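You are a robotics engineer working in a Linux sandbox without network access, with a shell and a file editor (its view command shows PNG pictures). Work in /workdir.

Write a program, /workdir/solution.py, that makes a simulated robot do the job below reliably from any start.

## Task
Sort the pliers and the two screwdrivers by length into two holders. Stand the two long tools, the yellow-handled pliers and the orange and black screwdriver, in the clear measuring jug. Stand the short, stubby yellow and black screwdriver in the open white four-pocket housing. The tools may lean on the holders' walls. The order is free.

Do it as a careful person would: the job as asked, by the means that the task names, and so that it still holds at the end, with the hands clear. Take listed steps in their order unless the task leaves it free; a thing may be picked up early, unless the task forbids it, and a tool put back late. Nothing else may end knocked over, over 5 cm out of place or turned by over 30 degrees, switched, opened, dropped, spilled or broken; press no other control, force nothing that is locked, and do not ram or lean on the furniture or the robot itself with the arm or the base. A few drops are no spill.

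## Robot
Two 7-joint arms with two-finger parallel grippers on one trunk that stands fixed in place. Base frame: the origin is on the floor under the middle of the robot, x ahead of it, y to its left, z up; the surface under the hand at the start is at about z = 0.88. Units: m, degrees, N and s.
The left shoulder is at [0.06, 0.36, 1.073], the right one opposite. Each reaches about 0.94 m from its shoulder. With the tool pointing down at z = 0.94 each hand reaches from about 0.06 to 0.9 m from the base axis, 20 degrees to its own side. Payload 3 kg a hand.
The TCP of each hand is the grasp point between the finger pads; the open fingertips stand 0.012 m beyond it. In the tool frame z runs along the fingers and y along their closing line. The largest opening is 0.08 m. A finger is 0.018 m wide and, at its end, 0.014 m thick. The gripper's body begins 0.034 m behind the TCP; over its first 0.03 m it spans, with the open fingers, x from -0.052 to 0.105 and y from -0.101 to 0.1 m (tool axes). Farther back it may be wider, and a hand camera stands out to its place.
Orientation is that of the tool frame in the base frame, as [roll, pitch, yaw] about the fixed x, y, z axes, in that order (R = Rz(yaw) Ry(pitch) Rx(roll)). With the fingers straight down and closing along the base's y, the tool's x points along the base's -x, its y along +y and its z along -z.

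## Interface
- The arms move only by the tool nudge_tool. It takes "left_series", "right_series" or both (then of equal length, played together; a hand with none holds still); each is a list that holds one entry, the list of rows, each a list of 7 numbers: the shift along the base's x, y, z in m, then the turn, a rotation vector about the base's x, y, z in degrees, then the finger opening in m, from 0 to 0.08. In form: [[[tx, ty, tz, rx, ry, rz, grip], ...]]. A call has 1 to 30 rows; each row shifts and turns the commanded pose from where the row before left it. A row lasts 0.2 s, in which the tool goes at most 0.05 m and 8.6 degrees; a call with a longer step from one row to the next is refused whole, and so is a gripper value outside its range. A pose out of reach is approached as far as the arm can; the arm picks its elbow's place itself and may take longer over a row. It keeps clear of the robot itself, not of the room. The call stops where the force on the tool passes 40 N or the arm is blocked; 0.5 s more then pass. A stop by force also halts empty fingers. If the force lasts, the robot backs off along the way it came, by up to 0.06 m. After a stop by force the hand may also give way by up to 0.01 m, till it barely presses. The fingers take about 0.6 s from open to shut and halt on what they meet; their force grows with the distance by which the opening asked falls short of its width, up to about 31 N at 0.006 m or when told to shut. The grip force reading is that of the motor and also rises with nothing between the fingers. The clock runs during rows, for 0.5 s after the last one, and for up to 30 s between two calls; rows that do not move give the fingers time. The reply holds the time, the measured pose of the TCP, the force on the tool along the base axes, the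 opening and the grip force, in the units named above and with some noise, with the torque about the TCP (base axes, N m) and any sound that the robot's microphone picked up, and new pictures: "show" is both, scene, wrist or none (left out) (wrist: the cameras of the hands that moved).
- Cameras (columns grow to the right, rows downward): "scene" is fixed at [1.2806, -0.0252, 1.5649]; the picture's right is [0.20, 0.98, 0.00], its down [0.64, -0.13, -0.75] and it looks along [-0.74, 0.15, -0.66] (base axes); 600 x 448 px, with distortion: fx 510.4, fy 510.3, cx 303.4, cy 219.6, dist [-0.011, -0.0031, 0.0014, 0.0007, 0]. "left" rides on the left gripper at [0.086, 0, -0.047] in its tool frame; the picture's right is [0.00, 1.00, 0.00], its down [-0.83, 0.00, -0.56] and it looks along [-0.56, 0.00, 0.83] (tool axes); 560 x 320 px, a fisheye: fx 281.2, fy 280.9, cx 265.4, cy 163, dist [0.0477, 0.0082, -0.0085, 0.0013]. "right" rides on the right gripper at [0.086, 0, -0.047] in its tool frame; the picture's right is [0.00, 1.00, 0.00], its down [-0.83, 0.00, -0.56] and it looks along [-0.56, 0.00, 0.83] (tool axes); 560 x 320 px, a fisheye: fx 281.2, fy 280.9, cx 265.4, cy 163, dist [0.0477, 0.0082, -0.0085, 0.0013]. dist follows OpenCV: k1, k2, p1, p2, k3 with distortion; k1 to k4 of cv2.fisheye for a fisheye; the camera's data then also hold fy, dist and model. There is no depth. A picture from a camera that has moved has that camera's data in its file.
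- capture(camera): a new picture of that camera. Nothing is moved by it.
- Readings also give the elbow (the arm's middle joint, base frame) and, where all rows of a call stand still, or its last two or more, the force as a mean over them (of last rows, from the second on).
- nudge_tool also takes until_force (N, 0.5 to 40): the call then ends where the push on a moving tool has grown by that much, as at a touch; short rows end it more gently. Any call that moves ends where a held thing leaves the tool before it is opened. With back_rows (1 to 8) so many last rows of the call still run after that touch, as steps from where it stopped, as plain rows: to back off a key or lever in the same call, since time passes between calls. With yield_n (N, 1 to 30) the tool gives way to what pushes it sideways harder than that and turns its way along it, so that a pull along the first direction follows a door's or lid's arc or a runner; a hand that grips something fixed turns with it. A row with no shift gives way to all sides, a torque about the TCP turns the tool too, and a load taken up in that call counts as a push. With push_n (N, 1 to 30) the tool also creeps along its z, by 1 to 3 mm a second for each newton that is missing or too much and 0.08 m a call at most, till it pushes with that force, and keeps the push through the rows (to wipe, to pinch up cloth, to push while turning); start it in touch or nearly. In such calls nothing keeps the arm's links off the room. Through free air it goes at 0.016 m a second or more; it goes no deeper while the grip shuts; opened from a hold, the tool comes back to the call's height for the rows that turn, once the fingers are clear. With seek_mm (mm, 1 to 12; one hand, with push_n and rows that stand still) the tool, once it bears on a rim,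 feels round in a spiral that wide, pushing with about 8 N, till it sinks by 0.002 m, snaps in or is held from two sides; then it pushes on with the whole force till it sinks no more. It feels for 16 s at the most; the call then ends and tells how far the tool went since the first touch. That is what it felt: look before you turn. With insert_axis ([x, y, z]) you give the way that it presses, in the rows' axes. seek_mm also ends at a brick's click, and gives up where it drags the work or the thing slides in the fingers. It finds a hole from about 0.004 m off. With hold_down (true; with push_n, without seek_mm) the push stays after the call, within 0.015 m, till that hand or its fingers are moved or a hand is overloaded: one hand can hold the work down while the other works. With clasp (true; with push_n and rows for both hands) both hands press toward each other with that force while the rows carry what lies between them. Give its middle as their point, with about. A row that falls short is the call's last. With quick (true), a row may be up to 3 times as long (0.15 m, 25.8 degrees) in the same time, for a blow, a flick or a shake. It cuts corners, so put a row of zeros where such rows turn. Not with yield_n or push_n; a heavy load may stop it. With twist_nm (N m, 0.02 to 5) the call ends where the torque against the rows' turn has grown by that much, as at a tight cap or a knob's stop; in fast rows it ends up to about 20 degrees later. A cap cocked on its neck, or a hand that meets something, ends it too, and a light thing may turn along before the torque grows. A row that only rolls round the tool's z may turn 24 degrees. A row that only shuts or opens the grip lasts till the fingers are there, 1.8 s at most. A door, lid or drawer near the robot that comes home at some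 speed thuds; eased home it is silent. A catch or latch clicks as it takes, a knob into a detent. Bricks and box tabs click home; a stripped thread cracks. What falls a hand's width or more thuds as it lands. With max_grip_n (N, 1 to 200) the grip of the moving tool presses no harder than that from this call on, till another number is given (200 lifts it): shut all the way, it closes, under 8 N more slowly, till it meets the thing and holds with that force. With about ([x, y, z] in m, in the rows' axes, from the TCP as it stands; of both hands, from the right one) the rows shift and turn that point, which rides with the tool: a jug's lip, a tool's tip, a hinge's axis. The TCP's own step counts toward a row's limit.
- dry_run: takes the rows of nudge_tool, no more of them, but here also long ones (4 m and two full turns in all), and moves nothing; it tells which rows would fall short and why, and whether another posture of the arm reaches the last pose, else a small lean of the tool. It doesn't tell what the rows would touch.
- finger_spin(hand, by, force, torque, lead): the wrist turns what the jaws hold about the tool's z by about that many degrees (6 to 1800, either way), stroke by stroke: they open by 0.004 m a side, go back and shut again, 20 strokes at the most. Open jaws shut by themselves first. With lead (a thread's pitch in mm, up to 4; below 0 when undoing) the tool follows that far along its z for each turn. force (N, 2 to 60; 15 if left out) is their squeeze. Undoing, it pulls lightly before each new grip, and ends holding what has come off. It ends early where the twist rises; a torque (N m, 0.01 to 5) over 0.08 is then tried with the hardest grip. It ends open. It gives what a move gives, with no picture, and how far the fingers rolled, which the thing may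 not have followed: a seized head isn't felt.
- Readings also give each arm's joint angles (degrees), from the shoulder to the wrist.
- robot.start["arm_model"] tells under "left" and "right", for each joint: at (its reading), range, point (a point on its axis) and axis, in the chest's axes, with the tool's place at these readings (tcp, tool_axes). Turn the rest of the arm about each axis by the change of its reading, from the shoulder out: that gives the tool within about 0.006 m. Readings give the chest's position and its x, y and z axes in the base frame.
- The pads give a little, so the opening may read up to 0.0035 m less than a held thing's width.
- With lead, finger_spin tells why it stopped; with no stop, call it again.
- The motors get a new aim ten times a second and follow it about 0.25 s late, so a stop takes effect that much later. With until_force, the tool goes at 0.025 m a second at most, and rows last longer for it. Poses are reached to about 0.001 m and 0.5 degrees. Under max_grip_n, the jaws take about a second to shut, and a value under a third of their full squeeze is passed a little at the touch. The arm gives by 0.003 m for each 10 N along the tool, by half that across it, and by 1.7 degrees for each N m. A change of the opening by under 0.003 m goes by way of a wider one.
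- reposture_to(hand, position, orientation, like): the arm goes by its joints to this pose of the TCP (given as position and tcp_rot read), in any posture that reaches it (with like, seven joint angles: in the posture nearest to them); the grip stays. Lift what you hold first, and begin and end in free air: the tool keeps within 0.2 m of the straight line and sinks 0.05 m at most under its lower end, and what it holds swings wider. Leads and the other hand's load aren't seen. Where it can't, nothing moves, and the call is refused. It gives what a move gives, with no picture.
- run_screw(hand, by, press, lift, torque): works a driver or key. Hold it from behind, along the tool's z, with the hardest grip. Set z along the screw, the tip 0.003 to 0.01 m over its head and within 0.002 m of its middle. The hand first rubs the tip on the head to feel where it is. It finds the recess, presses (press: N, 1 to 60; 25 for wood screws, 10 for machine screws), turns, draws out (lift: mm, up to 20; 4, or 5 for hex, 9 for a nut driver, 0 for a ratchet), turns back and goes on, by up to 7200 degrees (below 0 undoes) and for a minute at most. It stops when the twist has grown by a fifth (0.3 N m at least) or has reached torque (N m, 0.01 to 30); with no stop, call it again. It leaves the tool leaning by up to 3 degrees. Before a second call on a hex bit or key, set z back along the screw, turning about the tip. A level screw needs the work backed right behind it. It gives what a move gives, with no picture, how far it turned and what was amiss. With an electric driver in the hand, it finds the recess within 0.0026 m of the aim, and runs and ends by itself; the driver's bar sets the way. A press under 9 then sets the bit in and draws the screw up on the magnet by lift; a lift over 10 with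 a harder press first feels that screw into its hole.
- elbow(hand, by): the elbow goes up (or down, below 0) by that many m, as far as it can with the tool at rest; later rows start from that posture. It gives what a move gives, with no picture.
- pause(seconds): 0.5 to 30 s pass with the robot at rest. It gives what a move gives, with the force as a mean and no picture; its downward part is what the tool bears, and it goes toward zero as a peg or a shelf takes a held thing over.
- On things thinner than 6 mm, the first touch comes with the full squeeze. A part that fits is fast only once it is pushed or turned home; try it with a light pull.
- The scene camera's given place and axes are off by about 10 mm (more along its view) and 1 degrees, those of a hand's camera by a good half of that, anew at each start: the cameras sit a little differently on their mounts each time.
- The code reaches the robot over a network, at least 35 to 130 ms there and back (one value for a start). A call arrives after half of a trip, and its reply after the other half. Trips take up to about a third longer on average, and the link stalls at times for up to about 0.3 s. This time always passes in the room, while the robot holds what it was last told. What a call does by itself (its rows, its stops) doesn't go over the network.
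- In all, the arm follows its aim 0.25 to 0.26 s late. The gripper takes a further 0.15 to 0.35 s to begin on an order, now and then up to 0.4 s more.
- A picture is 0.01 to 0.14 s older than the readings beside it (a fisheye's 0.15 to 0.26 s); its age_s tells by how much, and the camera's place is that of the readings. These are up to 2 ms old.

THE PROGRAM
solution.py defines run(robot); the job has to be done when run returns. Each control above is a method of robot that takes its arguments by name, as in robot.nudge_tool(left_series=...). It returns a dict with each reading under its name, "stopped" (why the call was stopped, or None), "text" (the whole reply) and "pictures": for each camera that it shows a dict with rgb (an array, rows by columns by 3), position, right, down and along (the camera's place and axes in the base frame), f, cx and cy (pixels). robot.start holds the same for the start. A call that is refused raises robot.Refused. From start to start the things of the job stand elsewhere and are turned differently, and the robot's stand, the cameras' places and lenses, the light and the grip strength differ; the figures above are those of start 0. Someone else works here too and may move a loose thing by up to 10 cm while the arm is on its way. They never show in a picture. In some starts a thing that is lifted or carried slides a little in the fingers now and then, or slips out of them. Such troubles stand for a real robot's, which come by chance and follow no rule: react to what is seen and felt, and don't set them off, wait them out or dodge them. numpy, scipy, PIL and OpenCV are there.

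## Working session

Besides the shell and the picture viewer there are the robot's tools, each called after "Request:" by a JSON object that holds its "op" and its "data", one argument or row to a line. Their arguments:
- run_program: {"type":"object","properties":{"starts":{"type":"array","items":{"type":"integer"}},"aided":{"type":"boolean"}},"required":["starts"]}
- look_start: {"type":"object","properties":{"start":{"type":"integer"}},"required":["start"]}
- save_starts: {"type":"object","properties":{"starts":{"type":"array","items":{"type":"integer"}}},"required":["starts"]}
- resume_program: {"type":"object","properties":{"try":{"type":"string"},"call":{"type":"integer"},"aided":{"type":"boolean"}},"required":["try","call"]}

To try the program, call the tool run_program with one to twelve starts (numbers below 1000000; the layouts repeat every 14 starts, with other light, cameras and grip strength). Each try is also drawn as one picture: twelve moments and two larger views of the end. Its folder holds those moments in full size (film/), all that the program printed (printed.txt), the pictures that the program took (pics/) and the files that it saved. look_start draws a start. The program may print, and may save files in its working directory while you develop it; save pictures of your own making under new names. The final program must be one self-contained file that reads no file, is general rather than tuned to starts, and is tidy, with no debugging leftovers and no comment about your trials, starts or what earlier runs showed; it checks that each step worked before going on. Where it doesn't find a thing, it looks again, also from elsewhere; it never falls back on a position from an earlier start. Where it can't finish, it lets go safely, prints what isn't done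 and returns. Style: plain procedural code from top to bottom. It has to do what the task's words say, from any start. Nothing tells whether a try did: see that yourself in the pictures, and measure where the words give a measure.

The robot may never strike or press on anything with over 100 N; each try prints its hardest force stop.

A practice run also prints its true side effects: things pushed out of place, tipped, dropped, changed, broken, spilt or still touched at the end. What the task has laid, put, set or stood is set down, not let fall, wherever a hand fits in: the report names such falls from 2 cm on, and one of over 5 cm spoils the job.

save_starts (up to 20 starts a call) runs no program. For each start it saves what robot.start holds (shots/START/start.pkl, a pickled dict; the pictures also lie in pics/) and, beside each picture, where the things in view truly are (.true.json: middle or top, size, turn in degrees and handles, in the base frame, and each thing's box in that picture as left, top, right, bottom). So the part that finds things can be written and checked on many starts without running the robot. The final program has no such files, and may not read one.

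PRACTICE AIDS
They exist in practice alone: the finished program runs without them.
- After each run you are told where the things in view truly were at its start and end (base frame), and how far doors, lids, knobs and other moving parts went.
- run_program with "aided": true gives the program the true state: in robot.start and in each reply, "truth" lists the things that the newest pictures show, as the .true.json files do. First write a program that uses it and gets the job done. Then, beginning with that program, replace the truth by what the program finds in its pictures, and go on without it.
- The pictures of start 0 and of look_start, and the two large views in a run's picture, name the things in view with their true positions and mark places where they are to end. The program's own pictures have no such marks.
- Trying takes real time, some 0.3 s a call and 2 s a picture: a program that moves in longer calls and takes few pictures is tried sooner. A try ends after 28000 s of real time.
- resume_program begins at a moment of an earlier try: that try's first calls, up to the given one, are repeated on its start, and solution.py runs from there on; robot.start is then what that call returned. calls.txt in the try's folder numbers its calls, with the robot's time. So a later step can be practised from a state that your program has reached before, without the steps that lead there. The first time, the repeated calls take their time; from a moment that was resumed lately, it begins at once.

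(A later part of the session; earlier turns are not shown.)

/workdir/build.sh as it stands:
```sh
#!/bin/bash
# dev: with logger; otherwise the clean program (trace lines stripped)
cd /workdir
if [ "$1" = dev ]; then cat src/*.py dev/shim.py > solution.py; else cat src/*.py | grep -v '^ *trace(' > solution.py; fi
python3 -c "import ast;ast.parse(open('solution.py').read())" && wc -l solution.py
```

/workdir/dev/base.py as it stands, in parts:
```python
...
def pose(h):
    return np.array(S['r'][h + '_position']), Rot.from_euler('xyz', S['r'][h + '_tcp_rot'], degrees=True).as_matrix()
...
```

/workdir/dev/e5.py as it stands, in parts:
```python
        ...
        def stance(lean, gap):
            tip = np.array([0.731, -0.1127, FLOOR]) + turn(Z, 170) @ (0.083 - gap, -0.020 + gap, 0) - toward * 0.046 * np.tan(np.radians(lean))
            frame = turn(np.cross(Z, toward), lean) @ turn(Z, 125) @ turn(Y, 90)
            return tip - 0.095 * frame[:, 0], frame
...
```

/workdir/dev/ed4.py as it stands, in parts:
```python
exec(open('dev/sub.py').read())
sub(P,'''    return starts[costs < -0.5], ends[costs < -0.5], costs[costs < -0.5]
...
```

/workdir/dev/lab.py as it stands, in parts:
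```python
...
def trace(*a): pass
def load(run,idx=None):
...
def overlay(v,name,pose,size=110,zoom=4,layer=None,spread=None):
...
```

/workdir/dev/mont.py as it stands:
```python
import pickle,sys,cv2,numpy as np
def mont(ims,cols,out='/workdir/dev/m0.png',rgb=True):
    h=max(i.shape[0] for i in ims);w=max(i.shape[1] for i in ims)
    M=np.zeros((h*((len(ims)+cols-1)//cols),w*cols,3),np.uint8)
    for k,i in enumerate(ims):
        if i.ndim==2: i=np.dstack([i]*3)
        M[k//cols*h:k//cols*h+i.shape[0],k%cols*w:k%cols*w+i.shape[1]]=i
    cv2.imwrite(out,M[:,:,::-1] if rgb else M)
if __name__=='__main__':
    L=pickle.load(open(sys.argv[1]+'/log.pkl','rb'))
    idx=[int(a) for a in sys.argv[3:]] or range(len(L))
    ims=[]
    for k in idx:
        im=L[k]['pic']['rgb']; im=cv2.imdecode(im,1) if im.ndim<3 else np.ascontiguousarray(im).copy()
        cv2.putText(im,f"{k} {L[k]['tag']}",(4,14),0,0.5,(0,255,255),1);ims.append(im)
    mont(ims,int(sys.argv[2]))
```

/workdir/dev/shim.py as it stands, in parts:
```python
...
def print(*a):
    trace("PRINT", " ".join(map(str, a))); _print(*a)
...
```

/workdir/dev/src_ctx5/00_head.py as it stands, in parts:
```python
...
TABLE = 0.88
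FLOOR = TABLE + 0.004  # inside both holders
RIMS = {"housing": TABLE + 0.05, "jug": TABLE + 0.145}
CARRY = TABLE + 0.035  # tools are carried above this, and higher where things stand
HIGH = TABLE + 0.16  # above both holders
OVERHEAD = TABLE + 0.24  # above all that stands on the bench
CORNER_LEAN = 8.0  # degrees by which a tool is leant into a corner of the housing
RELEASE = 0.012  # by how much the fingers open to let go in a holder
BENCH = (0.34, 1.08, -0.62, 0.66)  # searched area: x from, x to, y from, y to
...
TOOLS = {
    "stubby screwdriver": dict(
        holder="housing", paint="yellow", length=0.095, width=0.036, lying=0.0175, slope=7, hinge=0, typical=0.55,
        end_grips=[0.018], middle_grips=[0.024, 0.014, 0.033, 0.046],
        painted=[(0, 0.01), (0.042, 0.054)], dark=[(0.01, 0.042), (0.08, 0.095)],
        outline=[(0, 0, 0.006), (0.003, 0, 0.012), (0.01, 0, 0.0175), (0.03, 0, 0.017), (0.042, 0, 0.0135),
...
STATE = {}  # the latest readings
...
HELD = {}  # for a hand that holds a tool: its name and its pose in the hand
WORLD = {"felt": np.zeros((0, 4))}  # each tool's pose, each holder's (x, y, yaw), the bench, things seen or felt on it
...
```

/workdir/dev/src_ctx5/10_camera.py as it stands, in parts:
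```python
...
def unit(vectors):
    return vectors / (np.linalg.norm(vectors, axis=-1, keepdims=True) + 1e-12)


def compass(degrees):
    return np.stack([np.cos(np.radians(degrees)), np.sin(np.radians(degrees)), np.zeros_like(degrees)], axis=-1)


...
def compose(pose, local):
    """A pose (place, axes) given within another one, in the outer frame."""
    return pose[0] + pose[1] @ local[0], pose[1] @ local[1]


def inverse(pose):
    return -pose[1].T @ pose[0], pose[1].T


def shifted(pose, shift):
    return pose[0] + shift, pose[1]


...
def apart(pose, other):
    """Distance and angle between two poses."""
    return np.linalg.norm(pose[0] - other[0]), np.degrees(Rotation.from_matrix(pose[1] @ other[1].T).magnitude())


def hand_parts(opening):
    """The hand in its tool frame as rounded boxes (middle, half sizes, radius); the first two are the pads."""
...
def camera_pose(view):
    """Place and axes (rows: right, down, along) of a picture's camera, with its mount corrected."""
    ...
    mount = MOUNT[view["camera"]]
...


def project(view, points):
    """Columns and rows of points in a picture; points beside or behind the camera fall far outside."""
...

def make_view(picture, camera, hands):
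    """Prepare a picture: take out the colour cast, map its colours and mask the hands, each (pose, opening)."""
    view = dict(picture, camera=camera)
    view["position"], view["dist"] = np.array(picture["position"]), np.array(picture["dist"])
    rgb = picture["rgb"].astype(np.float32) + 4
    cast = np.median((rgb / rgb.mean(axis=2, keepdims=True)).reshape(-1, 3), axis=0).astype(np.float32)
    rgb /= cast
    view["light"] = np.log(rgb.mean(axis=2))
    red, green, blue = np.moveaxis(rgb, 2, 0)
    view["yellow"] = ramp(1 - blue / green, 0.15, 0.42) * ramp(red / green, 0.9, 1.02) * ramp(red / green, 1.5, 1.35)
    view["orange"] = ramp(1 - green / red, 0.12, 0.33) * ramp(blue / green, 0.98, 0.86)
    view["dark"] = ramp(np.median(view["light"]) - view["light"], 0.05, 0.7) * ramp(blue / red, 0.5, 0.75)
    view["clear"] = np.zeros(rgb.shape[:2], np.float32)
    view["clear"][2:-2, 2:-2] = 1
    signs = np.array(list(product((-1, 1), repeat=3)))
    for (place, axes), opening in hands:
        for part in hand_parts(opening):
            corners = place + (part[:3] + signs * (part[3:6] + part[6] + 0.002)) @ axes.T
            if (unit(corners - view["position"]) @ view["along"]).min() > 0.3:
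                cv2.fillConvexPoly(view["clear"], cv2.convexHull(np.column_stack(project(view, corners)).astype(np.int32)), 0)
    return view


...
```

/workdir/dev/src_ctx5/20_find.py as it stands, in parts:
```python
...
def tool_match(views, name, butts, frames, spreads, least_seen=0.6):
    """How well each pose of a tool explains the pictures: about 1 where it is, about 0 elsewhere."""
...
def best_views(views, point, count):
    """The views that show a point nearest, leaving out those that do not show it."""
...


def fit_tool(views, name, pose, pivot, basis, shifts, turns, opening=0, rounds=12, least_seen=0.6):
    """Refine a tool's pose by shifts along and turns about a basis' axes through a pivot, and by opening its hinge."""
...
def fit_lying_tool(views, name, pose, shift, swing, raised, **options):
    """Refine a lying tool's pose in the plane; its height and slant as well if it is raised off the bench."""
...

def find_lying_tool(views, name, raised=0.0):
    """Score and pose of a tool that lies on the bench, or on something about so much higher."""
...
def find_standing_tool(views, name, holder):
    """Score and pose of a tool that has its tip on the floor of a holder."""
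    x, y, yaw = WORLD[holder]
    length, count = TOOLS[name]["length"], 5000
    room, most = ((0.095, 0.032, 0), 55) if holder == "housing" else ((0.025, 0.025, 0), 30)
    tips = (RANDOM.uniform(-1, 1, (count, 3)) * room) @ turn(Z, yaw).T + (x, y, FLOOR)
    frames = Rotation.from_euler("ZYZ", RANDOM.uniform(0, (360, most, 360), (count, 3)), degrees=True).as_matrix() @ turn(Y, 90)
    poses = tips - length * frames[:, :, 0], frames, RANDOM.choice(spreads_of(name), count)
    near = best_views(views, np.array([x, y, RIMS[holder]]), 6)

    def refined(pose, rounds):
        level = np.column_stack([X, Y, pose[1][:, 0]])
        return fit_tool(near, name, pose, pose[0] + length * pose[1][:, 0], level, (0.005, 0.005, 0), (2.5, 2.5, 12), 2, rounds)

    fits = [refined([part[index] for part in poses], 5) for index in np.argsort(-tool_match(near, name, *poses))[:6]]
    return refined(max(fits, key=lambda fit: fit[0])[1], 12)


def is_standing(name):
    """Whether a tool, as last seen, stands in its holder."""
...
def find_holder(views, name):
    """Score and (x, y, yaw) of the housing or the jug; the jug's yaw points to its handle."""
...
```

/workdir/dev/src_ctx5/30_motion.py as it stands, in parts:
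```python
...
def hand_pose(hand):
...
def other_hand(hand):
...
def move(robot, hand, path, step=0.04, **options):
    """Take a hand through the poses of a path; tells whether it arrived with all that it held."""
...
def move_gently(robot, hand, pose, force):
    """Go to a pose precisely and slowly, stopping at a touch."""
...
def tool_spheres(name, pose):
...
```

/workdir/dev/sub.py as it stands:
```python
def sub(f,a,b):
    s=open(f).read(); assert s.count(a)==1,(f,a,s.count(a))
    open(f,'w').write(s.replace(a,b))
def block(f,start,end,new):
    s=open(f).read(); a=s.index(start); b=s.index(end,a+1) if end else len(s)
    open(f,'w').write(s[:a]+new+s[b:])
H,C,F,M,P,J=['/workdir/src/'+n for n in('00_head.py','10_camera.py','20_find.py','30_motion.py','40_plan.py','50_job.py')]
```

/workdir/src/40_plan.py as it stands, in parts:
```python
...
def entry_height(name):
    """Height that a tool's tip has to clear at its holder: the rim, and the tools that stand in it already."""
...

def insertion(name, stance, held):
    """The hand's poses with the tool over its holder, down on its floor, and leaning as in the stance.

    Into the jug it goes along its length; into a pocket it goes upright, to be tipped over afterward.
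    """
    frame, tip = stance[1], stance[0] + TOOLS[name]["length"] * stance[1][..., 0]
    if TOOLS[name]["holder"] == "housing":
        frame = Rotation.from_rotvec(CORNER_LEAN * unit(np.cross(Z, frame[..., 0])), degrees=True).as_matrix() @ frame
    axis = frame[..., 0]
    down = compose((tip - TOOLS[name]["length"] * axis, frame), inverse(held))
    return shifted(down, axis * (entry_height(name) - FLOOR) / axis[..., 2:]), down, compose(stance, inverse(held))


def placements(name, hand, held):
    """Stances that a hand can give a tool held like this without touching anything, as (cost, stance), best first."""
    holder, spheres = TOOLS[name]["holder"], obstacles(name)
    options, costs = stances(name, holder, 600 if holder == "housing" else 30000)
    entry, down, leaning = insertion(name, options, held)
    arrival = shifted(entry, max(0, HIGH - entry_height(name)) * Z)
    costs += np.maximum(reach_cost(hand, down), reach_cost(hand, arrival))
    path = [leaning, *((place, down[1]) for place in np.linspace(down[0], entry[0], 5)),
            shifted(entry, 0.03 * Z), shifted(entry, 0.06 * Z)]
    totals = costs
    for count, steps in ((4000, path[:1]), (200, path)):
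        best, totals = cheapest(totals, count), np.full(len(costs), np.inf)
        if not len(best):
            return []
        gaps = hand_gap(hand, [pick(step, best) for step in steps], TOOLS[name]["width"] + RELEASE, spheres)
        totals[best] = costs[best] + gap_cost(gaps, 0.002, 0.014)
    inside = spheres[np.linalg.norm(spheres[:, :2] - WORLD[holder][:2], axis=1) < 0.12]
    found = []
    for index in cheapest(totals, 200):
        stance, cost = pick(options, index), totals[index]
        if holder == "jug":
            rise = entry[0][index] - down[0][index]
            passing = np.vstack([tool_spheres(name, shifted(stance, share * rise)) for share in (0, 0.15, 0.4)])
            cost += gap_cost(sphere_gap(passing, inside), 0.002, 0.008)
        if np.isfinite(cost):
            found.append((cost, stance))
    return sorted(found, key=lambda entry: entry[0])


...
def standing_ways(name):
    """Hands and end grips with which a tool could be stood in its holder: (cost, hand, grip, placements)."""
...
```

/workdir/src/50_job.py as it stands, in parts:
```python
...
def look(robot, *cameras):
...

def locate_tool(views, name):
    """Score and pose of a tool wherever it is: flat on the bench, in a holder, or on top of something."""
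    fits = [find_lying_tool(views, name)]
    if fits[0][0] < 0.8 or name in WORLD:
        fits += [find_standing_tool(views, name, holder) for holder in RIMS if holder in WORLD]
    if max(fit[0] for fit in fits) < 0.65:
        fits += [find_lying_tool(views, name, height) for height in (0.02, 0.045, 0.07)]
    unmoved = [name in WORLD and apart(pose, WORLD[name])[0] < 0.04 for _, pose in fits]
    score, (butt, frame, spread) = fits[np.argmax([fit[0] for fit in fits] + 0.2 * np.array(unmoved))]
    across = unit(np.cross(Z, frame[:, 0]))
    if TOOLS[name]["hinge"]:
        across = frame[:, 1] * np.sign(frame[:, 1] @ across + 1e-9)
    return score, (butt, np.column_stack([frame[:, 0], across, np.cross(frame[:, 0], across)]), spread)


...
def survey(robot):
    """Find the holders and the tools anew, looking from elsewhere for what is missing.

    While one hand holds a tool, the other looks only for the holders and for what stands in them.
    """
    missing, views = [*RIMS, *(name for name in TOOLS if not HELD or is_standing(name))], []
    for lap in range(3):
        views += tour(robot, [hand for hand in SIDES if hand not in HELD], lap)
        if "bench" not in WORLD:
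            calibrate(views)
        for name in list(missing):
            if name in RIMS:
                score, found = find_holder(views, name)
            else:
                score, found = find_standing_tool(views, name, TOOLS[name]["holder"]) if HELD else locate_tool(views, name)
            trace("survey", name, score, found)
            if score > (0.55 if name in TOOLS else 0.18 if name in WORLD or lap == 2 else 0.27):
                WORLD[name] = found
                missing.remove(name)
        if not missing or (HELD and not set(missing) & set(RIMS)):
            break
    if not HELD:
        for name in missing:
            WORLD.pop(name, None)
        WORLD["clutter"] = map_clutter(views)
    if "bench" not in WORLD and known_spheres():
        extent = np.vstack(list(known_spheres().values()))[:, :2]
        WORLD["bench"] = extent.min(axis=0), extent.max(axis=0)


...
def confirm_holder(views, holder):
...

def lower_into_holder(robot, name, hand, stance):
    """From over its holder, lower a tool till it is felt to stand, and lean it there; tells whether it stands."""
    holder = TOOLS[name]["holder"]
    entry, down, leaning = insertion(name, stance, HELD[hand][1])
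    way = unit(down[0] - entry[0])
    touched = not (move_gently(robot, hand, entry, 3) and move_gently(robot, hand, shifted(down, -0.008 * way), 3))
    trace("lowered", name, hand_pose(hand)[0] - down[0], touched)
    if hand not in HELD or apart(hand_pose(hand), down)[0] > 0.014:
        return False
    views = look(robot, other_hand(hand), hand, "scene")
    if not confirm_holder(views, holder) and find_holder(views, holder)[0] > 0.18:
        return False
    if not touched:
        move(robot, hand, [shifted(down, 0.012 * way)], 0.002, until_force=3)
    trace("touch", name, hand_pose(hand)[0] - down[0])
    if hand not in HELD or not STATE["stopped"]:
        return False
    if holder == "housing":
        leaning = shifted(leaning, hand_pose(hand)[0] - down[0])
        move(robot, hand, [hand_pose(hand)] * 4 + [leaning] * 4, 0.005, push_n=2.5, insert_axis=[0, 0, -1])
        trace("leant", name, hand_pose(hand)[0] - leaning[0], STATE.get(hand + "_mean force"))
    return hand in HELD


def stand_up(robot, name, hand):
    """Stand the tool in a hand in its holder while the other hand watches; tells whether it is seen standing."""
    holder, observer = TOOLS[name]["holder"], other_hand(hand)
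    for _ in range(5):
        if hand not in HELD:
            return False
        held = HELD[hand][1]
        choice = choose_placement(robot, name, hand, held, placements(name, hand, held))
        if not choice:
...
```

Request:
{"op": "resume_program", "data": {
  "try": "runs/028_start111",
  "call": 126,
  "aided": true
}}

```text
start 111: the program ran to its end; ended at 288 s after 22 calls; force stops 0; side effects: none; picture: runs/034_start111/film.png
truly, at the start (base frame, m): pliers middle [0.648, -0.144, 0.888], turned 79.0 degrees; jug top [0.889, 0.148, 0.884], turned -14.0 degrees; cross screwdriver middle [0.646, 0.358, 0.895], turned -101.0 degrees; stubby screwdriver middle [0.604, 0.182, 0.896], turned 48.0 degrees; housing top [0.75, -0.07, 0.884], turned 90.0 degrees; module housing middle [0.75, -0.07, 0.905], turned 90.0 degrees; knurled terminal nut middle [0.865, -0.19, 0.946], turned -94.0 degrees; knurled terminal nut middle [0.804, 0.3, 0.946], turned -87.0 degrees; battery module middle [0.86, -0.26, 0.913], turned -94.0 degrees; knurled terminal nut middle [0.855, -0.329, 0.946], turned -94.0 degrees; battery module middle [0.8, 0.37, 0.913], turned -87.0 degrees; knurled terminal nut middle [0.796, 0.44, 0.946], turned -87.0 degrees
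truly, at the end (base frame, m): pliers middle [0.648, -0.144, 0.888], turned 79.0 degrees; jug top [0.889, 0.148, 0.884], turned -14.0 degrees; cross screwdriver middle [0.646, 0.358, 0.895], turned -101.0 degrees; stubby screwdriver middle [0.764, 0.014, 0.927], turned -156.0 degrees; housing top [0.751, -0.066, 0.884], turned 90.0 degrees; module housing middle [0.751, -0.066, 0.905], turned 90.0 degrees; measuring jug middle [0.903, 0.145, 0.952], turned -14.0 degrees; knurled terminal nut middle [0.865, -0.19, 0.946], turned -94.0 degrees; knurled terminal nut middle [0.855, -0.329, 0.946], turned -94.0 degrees; test button middle [0.976, 0.207, 0.93], slid to -0.0 (shut 0.0, open 0.003); knurled terminal nut middle [0.804, 0.3, 0.946], turned -87.0 degrees; battery module middle [0.86, -0.26, 0.913], turned -94.0 degrees; probe switch middle [0.97, 0.265, 0.93], turned to 0.0 degrees (shut 0.0, open 90.0); emergency stop button middle [1.04, 0.23, 1.07], slid to 0.0 (shut 0.0, open 0.008); reset button middle [1.018, 0.287, 1.044], slid to -0.0 (shut 0.0, open 0.003); sponge middle [0.8, -0.475, 0.896]
truly, parts that move: test button slides from 0 (shut) to 3 (open) mm: -0 at the start, -0 to -0 on the way, -0 at the end; probe switch turns from 0 (shut) to 90 (open) degrees: 0 at the start, 0 to 0 on the way, 0 at the end; right clamp arm turns from 0 (shut) to 85 (open) degrees: 0 at the start, 0 to 0 on the way, 0 at the end; emergency stop button slides from 0 (shut) to 8 (open) mm: 0 at the start, 0 to 0 on the way, 0 at the end; reset button slides from 0 (shut) to 3 (open) mm: -0 at the start, -0 to -0 on the way, -0 at the end
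start [ 79. -10. 932.] [0.883, 0.981] [ 0. -1.] | 5.2 in [ 88. -18. 931.] [0.878, 0.984] [ 4. -2.] | open [ 86. -17. 928.] [0.875, 0.981] [ 4. -2.] | 
8.8 in [ 85. -17. 932.] [0.88, 0.985] [ 4. -2.] | open [ 84. -15. 927.] [0.875, 0.98] [ 4. -2.] | 
gone [ 84. -15. 927.] [0.875, 0.98] [ 4. -2.] |
```

Request:
{"op": "resume_program", "data": {
  "try": "runs/028_start108",
  "call": 85,
  "aided": true
}}

```text
start 108: the program ran to its end; ended at 216 s after 21 calls; force stops 0; side effects: none; picture: runs/035_start108/film.png
truly, at the start (base frame, m): pliers middle [0.561, -0.111, 0.888], turned -60.0 degrees; jug top [0.641, 0.124, 0.884], turned -84.0 degrees; cross screwdriver middle [0.589, 0.338, 0.895], turned 146.0 degrees; stubby screwdriver middle [0.492, 0.118, 0.896], turned -115.0 degrees; housing top [0.85, 0.072, 0.884], turned -79.0 degrees; measuring jug middle [0.642, 0.11, 0.952], turned -84.0 degrees; knurled terminal nut middle [0.754, 0.3, 0.946], turned -87.0 degrees; battery module middle [0.75, 0.37, 0.913], turned -87.0 degrees; knurled terminal nut middle [0.746, 0.44, 0.946], turned -87.0 degrees; knurled terminal nut middle [0.815, -0.19, 0.946], turned -94.0 degrees; probe switch middle [0.92, 0.265, 0.93], turned to 0.0 degrees (shut 0.0, open 90.0); test range dial middle [0.92, 0.345, 0.93], turned to 0.0 degrees (shut 0.0, open 90.0); reset button middle [0.968, 0.287, 1.044], slid to -0.0 (shut 0.0, open 0.003); test button middle [0.926, 0.207, 0.93], slid to -0.0 (shut 0.0, open 0.003); battery module middle [0.81, -0.26, 0.913], turned -94.0 degrees; knurled terminal nut middle [0.805, -0.33, 0.946], turned -94.0 degrees
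truly, at the end (base frame, m): pliers middle [0.561, -0.111, 0.888], turned -60.0 degrees; jug top [0.641, 0.132, 0.884], turned -83.0 degrees; cross screwdriver middle [0.589, 0.338, 0.895], turned 146.0 degrees; stubby screwdriver middle [0.842, -0.018, 0.914], turned 38.0 degrees; housing top [0.836, 0.051, 0.884], turned -84.0 degrees; knurled terminal nut middle [0.815, -0.19, 0.946], turned -94.0 degrees; module housing middle [0.836, 0.051, 0.905], turned -84.0 degrees; knurled terminal nut middle [0.754, 0.3, 0.946], turned -87.0 degrees; reset button middle [0.968, 0.287, 1.044], slid to -0.0 (shut 0.0, open 0.003); battery module middle [0.81, -0.26, 0.913], turned -94.0 degrees; emergency stop button middle [0.99, 0.23, 1.07], slid to 0.0 (shut 0.0, open 0.008); probe switch middle [0.92, 0.265, 0.93], turned to 0.0 degrees (shut 0.0, open 90.0); battery module middle [0.75, 0.37, 0.913], turned -87.0 degrees; measuring jug middle [0.643, 0.117, 0.952], turned -83.0 degrees; test button middle [0.926, 0.207, 0.93], slid to -0.0 (shut 0.0, open 0.003); knurled terminal nut middle [0.746, 0.44, 0.946], turned -87.0 degrees
truly, parts that move: probe switch turns from 0 (shut) to 90 (open) degrees: 0 at the start, 0 to 0 on the way, 0 at the end; test range dial turns from 0 (shut) to 90 (open) degrees: 0 at the start, 0 to 0 on the way, 0 at the end; reset button slides from 0 (shut) to 3 (open) mm: -0 at the start, -0 to -0 on the way, -0 at the end; test button slides from 0 (shut) to 3 (open) mm: -0 at the start, -0 to -0 on the way, -0 at the end; right clamp arm turns from 0 (shut) to 85 (open) degrees: 0 at the start, 0 to 0 on the way, 0 at the end; emergency stop button slides from 0 (shut) to 8 (open) mm: 0 at the start, 0 to 0 on the way, 0 at the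 end
start [-79.  19. 932.] [0.883, 0.982] [-0. -1.] | 3.4 in [-88.  28. 930.] [0.879, 0.981] [-6.  3.] | open [-88.  28. 930.] [0.879, 0.981] [-6.  3.] | 
7.1 in [-87.  24. 914.] [0.863, 0.964] [-19.  18.] | open [-87.  25. 914.] [0.864, 0.964] [-18.  17.] | 
gone [-87.  25. 914.] [0.864, 0.964] [-18.  17.] |
```

```bash
cd /workdir && cat > dev/t40.py <<'E'
exec(open('dev/lab.py').read())
from multiprocessing import Pool
def one(s):
    run=f'028_start{s}'
    L=pickle.load(open(f'runs/{run}/log.pkl','rb'))
    V,_=load(run,range(14)); W=V[13]['world']; out=[]
    for name in ('stubby screwdriver','long screwdriver'):
        near=best_views(V[:13],W[name][0],6)
        sc,p=max((fit_lying_tool(near,name,W[name],0.002,2,True) for _ in range(2)),key=lambda f:f[0])
        out+=[1000*(p[0][2]-TABLE),np.degrees(np.arcsin(-p[1][2,0]))]
    for name in ('stubby screwdriver','long screwdriver'):
        ks=[k for k,e in enumerate(L) if e['held'] and list(e['held'].values())[0][0]==name and e['cam']=='scene']
        if not ks: out+=[np.nan]*2; continue
        k=ks[-2] if len(ks)>1 else ks[0]
        V,_=load(run,range(k-2,k+1)); (hand,(_,held)),=V[0]['held'].items(); pose=hand_pose(hand); ex=compose(pose,held)
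        sc,p=max((fit_tool(V,name,ex,*pose,(0.002,0,0.002),(0,3,0)) for _ in range(2)),key=lambda f:f[0])
        up=ex[1][:,2]*np.sign(-ex[1][:,2]@pose[1][:,2])
        out+=[np.degrees(p[1][:,0]@up),1000*(p[0]-ex[0])@ex[1][:,0]]
    return out
r=np.array(Pool(4).map(one,range(100,112)));np.set_printoptions(precision=1);print(r.T,np.nanmedian(r,0))
E
nproc; python3 dev/t40.py
```

```text
2
[[15.1 15.5 17.9  9.9  9.1 11.8 15.7 12.4 14.5 18.8 14.4 15.2]
 [ 5.3  4.1  7.6  1.7  0.6  2.8  5.5  1.7  3.4  6.1  3.3  4. ]
 [12.6 15.6 14.1 12.2 13.  14.  17.8 15.7 17.3 14.7 16.2 16.7]
 [ 1.7  2.8  2.5  2.8  2.5  2.6  3.9  2.8  2.6  1.9  2.3  2.9]
 [ 0.6  6.5 -0.4 -1.8 -2.9 -1.8  0.5  1.2  2.2  0.6 -1.6  3.6]
 [-1.5  0.5  0.4 -1.6 -2.2 -3.1  0.3 -2.1 -0.4 -2.  -1.6  1.5]
 [-0.2 -1.9 -3.3 -0.4  1.5 -2.5 -2.  -1.4 -2.5 -1.3  1.4 -0.4]
 [ 0.1 -1.6 -1.6 -2.5 -0.1  4.1  1.  -0.2 -1.8 -1.2 -0.1 -0.4]] [14.8  3.7 15.2  2.6  0.6 -1.6 -1.4 -0.3]
```

```bash
cd /workdir && cat > dev/t41.py <<'E'
exec(open('dev/lab.py').read())
ims=[]
for run,a,b in (('028_start109',64,77),('028_start111',70,83)):
    V,_=load(run,range(a,b)); WORLD.update(V[0]['world']); name='pliers'
    near=best_views(V,np.array([*WORLD['jug'][:2],RIMS['jug']]),6)
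    p=WORLD[name]
    sc,q=fit_tool(near,name,p,p[0]+.173*p[1][:,0],np.column_stack([X,Y,p[1][:,0]]),(.003,.003,0),(2,2,6),2)
    print(run,sc,apart(p,q),q[2],p[2],[round(float(tool_match([v],name,q[0][None],q[1][None],np.array([q[2]]))[0]),2) for v in near])
    ims+=[overlay(v,name,q,size=130,zoom=2) for v in near]+[overlay(v,name,q,size=130,zoom=2,layer=1) for v in near]
mont(ims,6)
E
python3 dev/t41.py
```

```text
028_start109 0.37834231252626627 (np.float64(0.0013478534703814942), np.float64(6.6870009498476595)) 2.9524099668721813 5.625886870895637 [0.37, 0.29, 0.74, 0.3, 0.21, 0.36]
028_start111 0.41728941698442523 (np.float64(0.004200955594195049), np.float64(3.0595810765254137)) 6.041146836759311 5.937582523289541 [0.43, 0.45, 0.37, 0.39, 0.51, 0.39]
```

View /workdir/dev/m0.png

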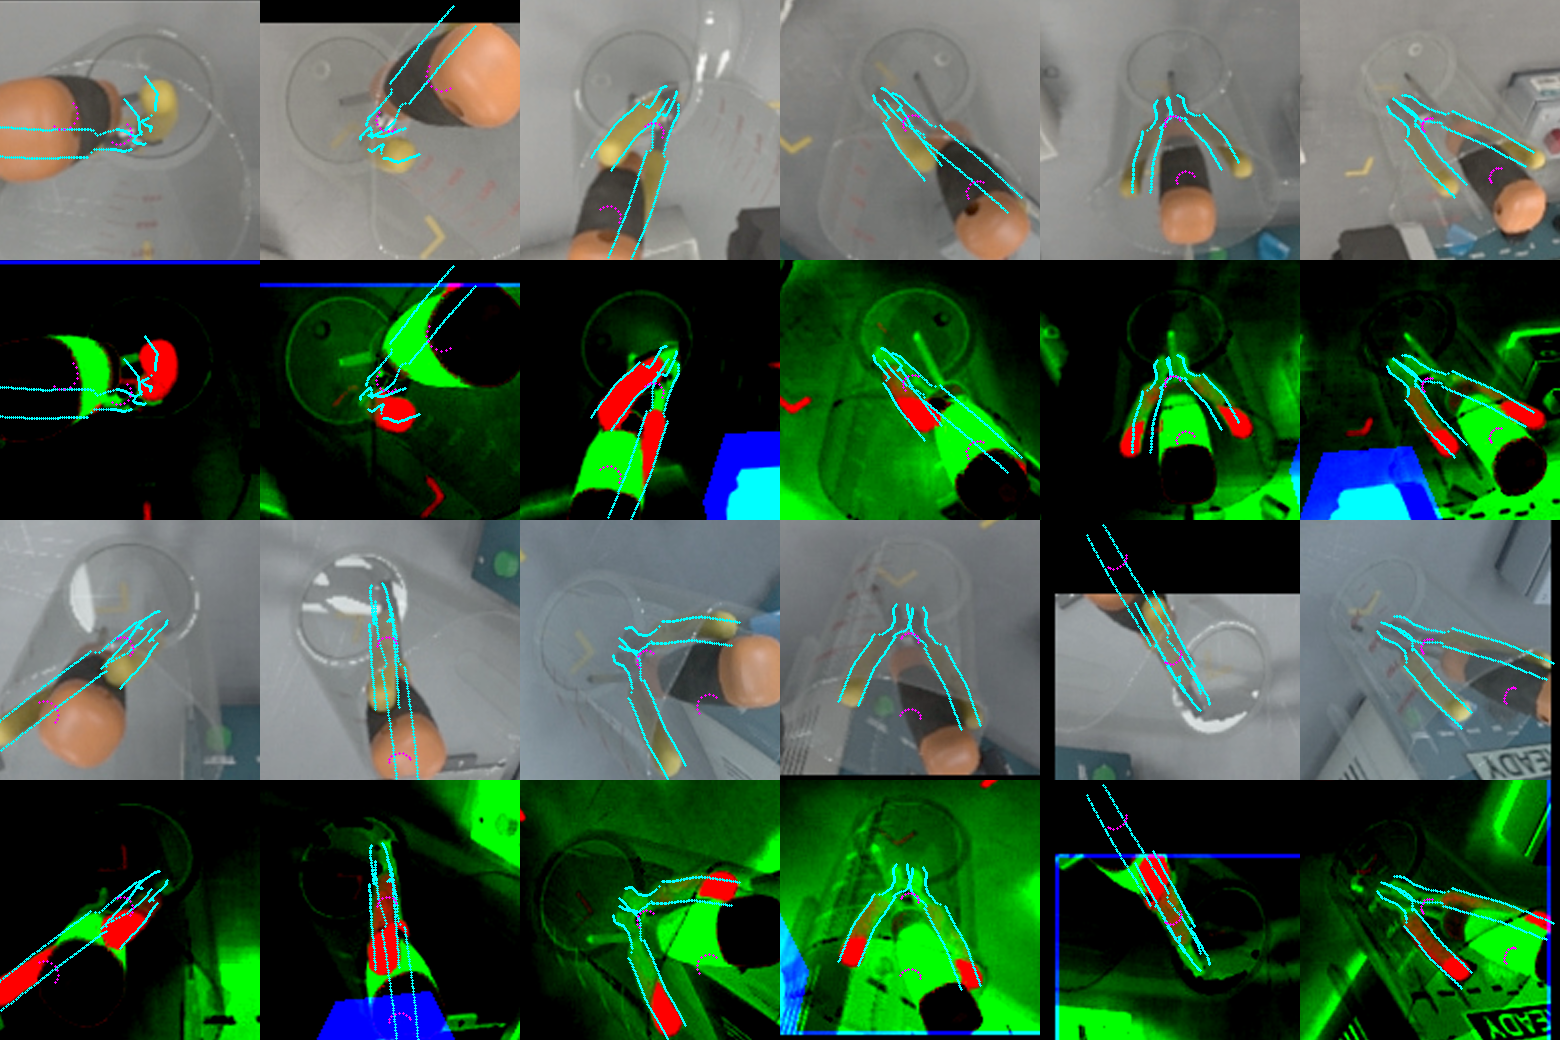

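```bash
cd /workdir && python3 - <<'E'
exec(open('dev/sub.py').read())
sub(C,'''    signs = np.array(list(product((-1, 1), repeat=3)))
    for (place, axes), opening in hands:
        for part in hand_parts(opening):
            corners = place + (part[:3] + signs * (part[3:6] + part[6] + 0.002)) @ axes.T
            if (unit(corners - view["position"]) @ view["along"]).min() > 0.3:
                cv2.fillConvexPoly(view["clear"], cv2.convexHull(np.column_stack(project(view, corners)).astype(np.int32)), 0)
    return view
''','''    signs = np.array(list(product((-1, 1), repeat=3)))
    for (place, axes), opening in hands:
        for part in hand_parts(opening):
            hide(view, place + (part[:3] + signs * (part[3:6] + part[6] + 0.002)) @ axes.T)
    return view
''')
sub(C,'''def make_view(picture''','''def hide(view, points):
    """Mask the part of a picture that lies within the outline of some points."""
    if (unit(points - view["position"]) @ view["along"]).min() > 0.3:
        cv2.fillConvexPoly(view["clear"], cv2.convexHull(np.column_stack(project(view, points)).astype(np.int32)), 0)


def make_view(picture''')
sub(J,'''def locate_tool(views, name):''','''def without_tools(views, names):
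    """Copies of the views in which these tools, where they were last seen, are masked."""
    views = [dict(view, clear=view["clear"].copy()) for view in views]
    for view, name in product(views, names):
        ring = compass(np.arange(0, 360, 30))[:, :2] @ camera_pose(view)[1][:2]
        for sphere in tool_spheres(name, WORLD[name]):
            hide(view, sphere[:3] + (sphere[3] + 0.001) * ring)
    return views


def locate_tool(views, name):''')
E
cat > dev/t42.py <<'E'
exec(open('dev/lab.py').read())
from multiprocessing import Pool
def one(run):
    L=pickle.load(open(f'runs/{run}/log.pkl','rb')); n=len(L)
    V,_=load(run,range(n-13,n)); out=[]
    k=max(k for k in range(n) if 'pliers' in L[k]['world'] and L[k]['world']['pliers'][0][2]>1.0)
    WORLD.clear(); WORLD.update(V[0]['world']); 
    for name in ('stubby screwdriver','long screwdriver'):
        s,WORLD[name]=find_standing_tool(V,name,TOOLS[name]['holder']); out.append(s)
    out.append(find_standing_tool(V,'pliers','jug')[0])
    W=without_tools(V,['stubby screwdriver','long screwdriver'])
    out.append(find_standing_tool(W,'pliers','jug')[0])
    out.append(max(find_standing_tool(W,'pliers','housing')[0],*(find_lying_tool(W,'pliers',h)[0] for h in (0,.045))))
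    V,_=load(run,range(13))
    out+=[find_standing_tool(V,n,'jug')[0] for n in TOOLS]
    return out
runs=[f'028_start{s}' for s in range(100,112)]+[f'027_start{s}' for s in (58,59,60,61)]
r=np.array(Pool(2).map(one,runs));np.set_printoptions(precision=2);print(r.T)
E
time python3 dev/t42.py
```

```text
[[0.8  0.94 0.99 0.9  0.92 0.86 1.11 1.18 0.98 0.98 0.88 1.05 0.84 0.8  1.1  0.85]
 [0.75 0.57 0.86 0.85 1.11 0.86 0.8  0.76 1.01 0.73 1.3  0.65 0.75 0.76 0.95 0.82]
 [0.76 0.64 0.57 0.59 0.78 0.57 0.81 0.78 0.87 0.42 0.7  0.37 0.56 0.58 0.65 0.59]
 [0.77 0.81 0.72 0.69 0.87 0.8  0.94 0.91 0.88 0.68 0.96 0.45 0.69 0.72 0.72 0.66]
 [0.49 0.64 0.38 0.39 0.49 0.4  0.44 0.44 0.46 0.36 0.4  0.33 0.43 0.4  0.43 0.4 ]
 [0.03 0.02 0.11 0.04 0.04 0.04 0.06 0.04 0.03 0.05 0.06 0.02 0.02 0.01 0.1  0.04]
 [0.04 0.03 0.11 0.07 0.04 0.06 0.06 0.03 0.04 0.06 0.05 0.02 0.03 0.02 0.08 0.05]
 [0.06 0.05 0.01 0.   0.   0.   0.01 0.04 0.07 0.   0.   0.04 0.06 0.03 0.01 0.03]]
real	1m50.917s
user	3m25.785s
sys	0m10.341s
```

```bash
cd /workdir && python3 - <<'E'
exec(open('dev/sub.py').read())
sub(H,'''CORNER_LEAN = 8.0  # degrees by which a tool is leant into a corner of the housing
''','''CORNER_LEAN = 15.0  # degrees by which a tool is leant into a corner of the housing
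CORNER_GAP = 0.008  # how far short of that corner it is lowered
''')
block(P,'def insertion(name','def placements(','''def insertion(name, stance, held):
    """The hand's poses with the tool over its holder, lowered along its length to the floor, and in the stance."""
    axis, placed = stance[1][..., 0], compose(stance, inverse(held))
    down = shifted(placed, CORNER_GAP * unit(axis * (1, 1, 0)) * (TOOLS[name]["holder"] == "housing"))
    return shifted(down, axis * (entry_height(name) - FLOOR) / axis[..., 2:]), down, placed


''')
sub(P,'entry, down, leaning = insertion(name, options, held)','entry, down, placed = insertion(name, options, held)')
sub(P,'path = [leaning, *((place','path = [placed, *((place')
block(J,'def lower_into_holder(','def stand_up(','''def nest_in_corner(robot, hand, gap):
    """Bring a tool that stands in the housing up to the end wall and the side wall, and set it down there.

    Let go short of them, it would swing over the rim, so it goes a little further than the gap calls for.
    """
    lifted, lengthwise = shifted(hand_pose(hand), 0.002 * Z), compass(WORLD["housing"][2])
    shift = 1.6 * gap
    move(robot, hand, [lifted, shifted(lifted, lengthwise * (shift @ lengthwise)), shifted(lifted, shift)], 0.003)
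    move(robot, hand, [shifted(hand_pose(hand), -0.01 * Z)], 0.002, until_force=3)


def lower_into_holder(robot, name, hand, stance):
    """From over its holder, lower a tool till it is felt to stand; tells whether it does."""
    holder = TOOLS[name]["holder"]
    entry, down, placed = insertion(name, stance, HELD[hand][1])
    way = unit(down[0] - entry[0])
    touched = not (move_gently(robot, hand, entry, 3) and move_gently(robot, hand, shifted(down, -0.008 * way), 3))
    trace("lowered", name, hand_pose(hand)[0] - down[0], touched)
    if hand not in HELD or apart(hand_pose(hand), down)[0] > 0.014:
        return False
    views = look(robot, other_hand(hand), hand, "scene")
    if not confirm_holder(views, holder) and find_holder(views, holder)[0] > 0.18:
        return False
    if not touched:
        move(robot, hand, [shifted(down, 0.012 * way)], 0.002, until_force=3)
    trace("touch", name, hand_pose(hand)[0] - down[0])
    if holder == "housing" and hand in HELD and STATE["stopped"]:
        nest_in_corner(robot, hand, placed[0] - down[0])
        trace("leant", name, hand_pose(hand)[0] - placed[0], STATE.get(hand + "_ft_force"))
    return hand in HELD and bool(STATE["stopped"])


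''')
sub(F,'''    return refined(max(fits, key=lambda fit: fit[0])[1], 12)
''','''    score, pose = refined(max(fits, key=lambda fit: fit[0])[1], 12)
    return score + DULLED[holder], pose
''')
sub(H,'''CARRY = TABLE''','''DULLED = {"housing": 0, "jug": 0.25}  # by how much less a tool matches the pictures when it stands in each
CARRY = TABLE''')
sub(J,'''        fits += [find_lying_tool(views, name, height) for height in (0.02, 0.045, 0.07)]
''','''        propped = [find_lying_tool(views, name, height) for height in (0.02, 0.045, 0.07)]
        fits += [(score, pose) for score, pose in propped if abs(pose[1][2, 0]) < 0.6]
''')
sub(J,'''    missing, views = [*RIMS, *(name for name in TOOLS if not HELD or is_standing(name))], []
''','''    tools = sorted((name for name in TOOLS if not HELD or is_standing(name)), key=lambda name: TOOLS[name]["hinge"])
    missing, views = [*RIMS, *tools], []
''')
sub(J,'''                score, found = find_standing_tool(views, name, TOOLS[name]["holder"]) if HELD else locate_tool(views, name)
''','''                rest = without_tools(views, set(tools) - set(missing))
                score, found = find_standing_tool(rest, name, TOOLS[name]["holder"]) if HELD else locate_tool(rest, name)
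''')
E
cat > dev/t43.py <<'E'
exec(open('dev/lab.py').read())
for s in range(100,112):
    L=pickle.load(open(f'runs/028_start{s}/log.pkl','rb')); WORLD.clear(); WORLD.update(L[13]['world'])
    w=standing_ways('stubby screwdriver')
    print(s,[(round(float(c),1),h[0],g[3]) for c,h,g,_ in sorted(w,key=lambda w:w[0])])
E
python3 dev/t43.py; ./build.sh dev
```

```text
100 [(0.4, 'r', 45), (1.1, 'r', 36), (1.2, 'l', 45), (1.6, 'r', 26), (1.7, 'l', 36), (2.6, 'l', 26)]
101 [(0.3, 'l', 45), (0.4, 'l', 36), (0.4, 'r', 45), (0.6, 'r', 36), (0.7, 'l', 26), (0.7, 'r', 26)]
102 [(0.0, 'r', 45), (0.2, 'l', 45), (0.2, 'r', 36), (0.4, 'l', 36), (0.5, 'r', 26), (0.6, 'l', 26)]
103 [(0.1, 'r', 45), (0.3, 'r', 36), (0.5, 'l', 45), (0.5, 'r', 26), (1.4, 'l', 36), (2.3, 'l', 26)]
104 [(0.0, 'r', 45), (0.2, 'l', 45), (0.2, 'r', 36), (0.4, 'l', 36), (0.5, 'r', 26), (0.6, 'l', 26)]
105 [(0.2, 'r', 45), (0.4, 'l', 45), (0.5, 'l', 36), (0.7, 'r', 36), (0.8, 'l', 26), (1.3, 'r', 26)]
106 [(0.2, 'r', 45), (0.4, 'r', 36), (0.5, 'l', 45), (0.6, 'r', 26), (1.4, 'l', 36), (2.3, 'l', 26)]
107 [(0.1, 'r', 45), (0.1, 'l', 45), (0.3, 'l', 36), (0.4, 'r', 36), (0.5, 'l', 26), (0.6, 'r', 26)]
108 [(0.5, 'r', 45), (0.5, 'l', 45), (1.0, 'l', 36), (1.3, 'r', 36), (2.3, 'r', 26), (2.4, 'l', 26)]
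109 [(0.1, 'l', 45), (0.1, 'r', 45), (0.3, 'l', 36), (0.4, 'r', 36), (0.5, 'l', 26), (0.6, 'r', 26)]
110 [(0.0, 'r', 45), (0.2, 'r', 36), (0.3, 'l', 36), (0.3, 'l', 45), (0.5, 'l', 26), (0.5, 'r', 26)]
111 [(0.0, 'r', 45), (0.2, 'l', 45), (0.2, 'r', 36), (0.3, 'l', 36), (0.5, 'r', 26), (0.5, 'l', 26)]
1512 solution.py
```

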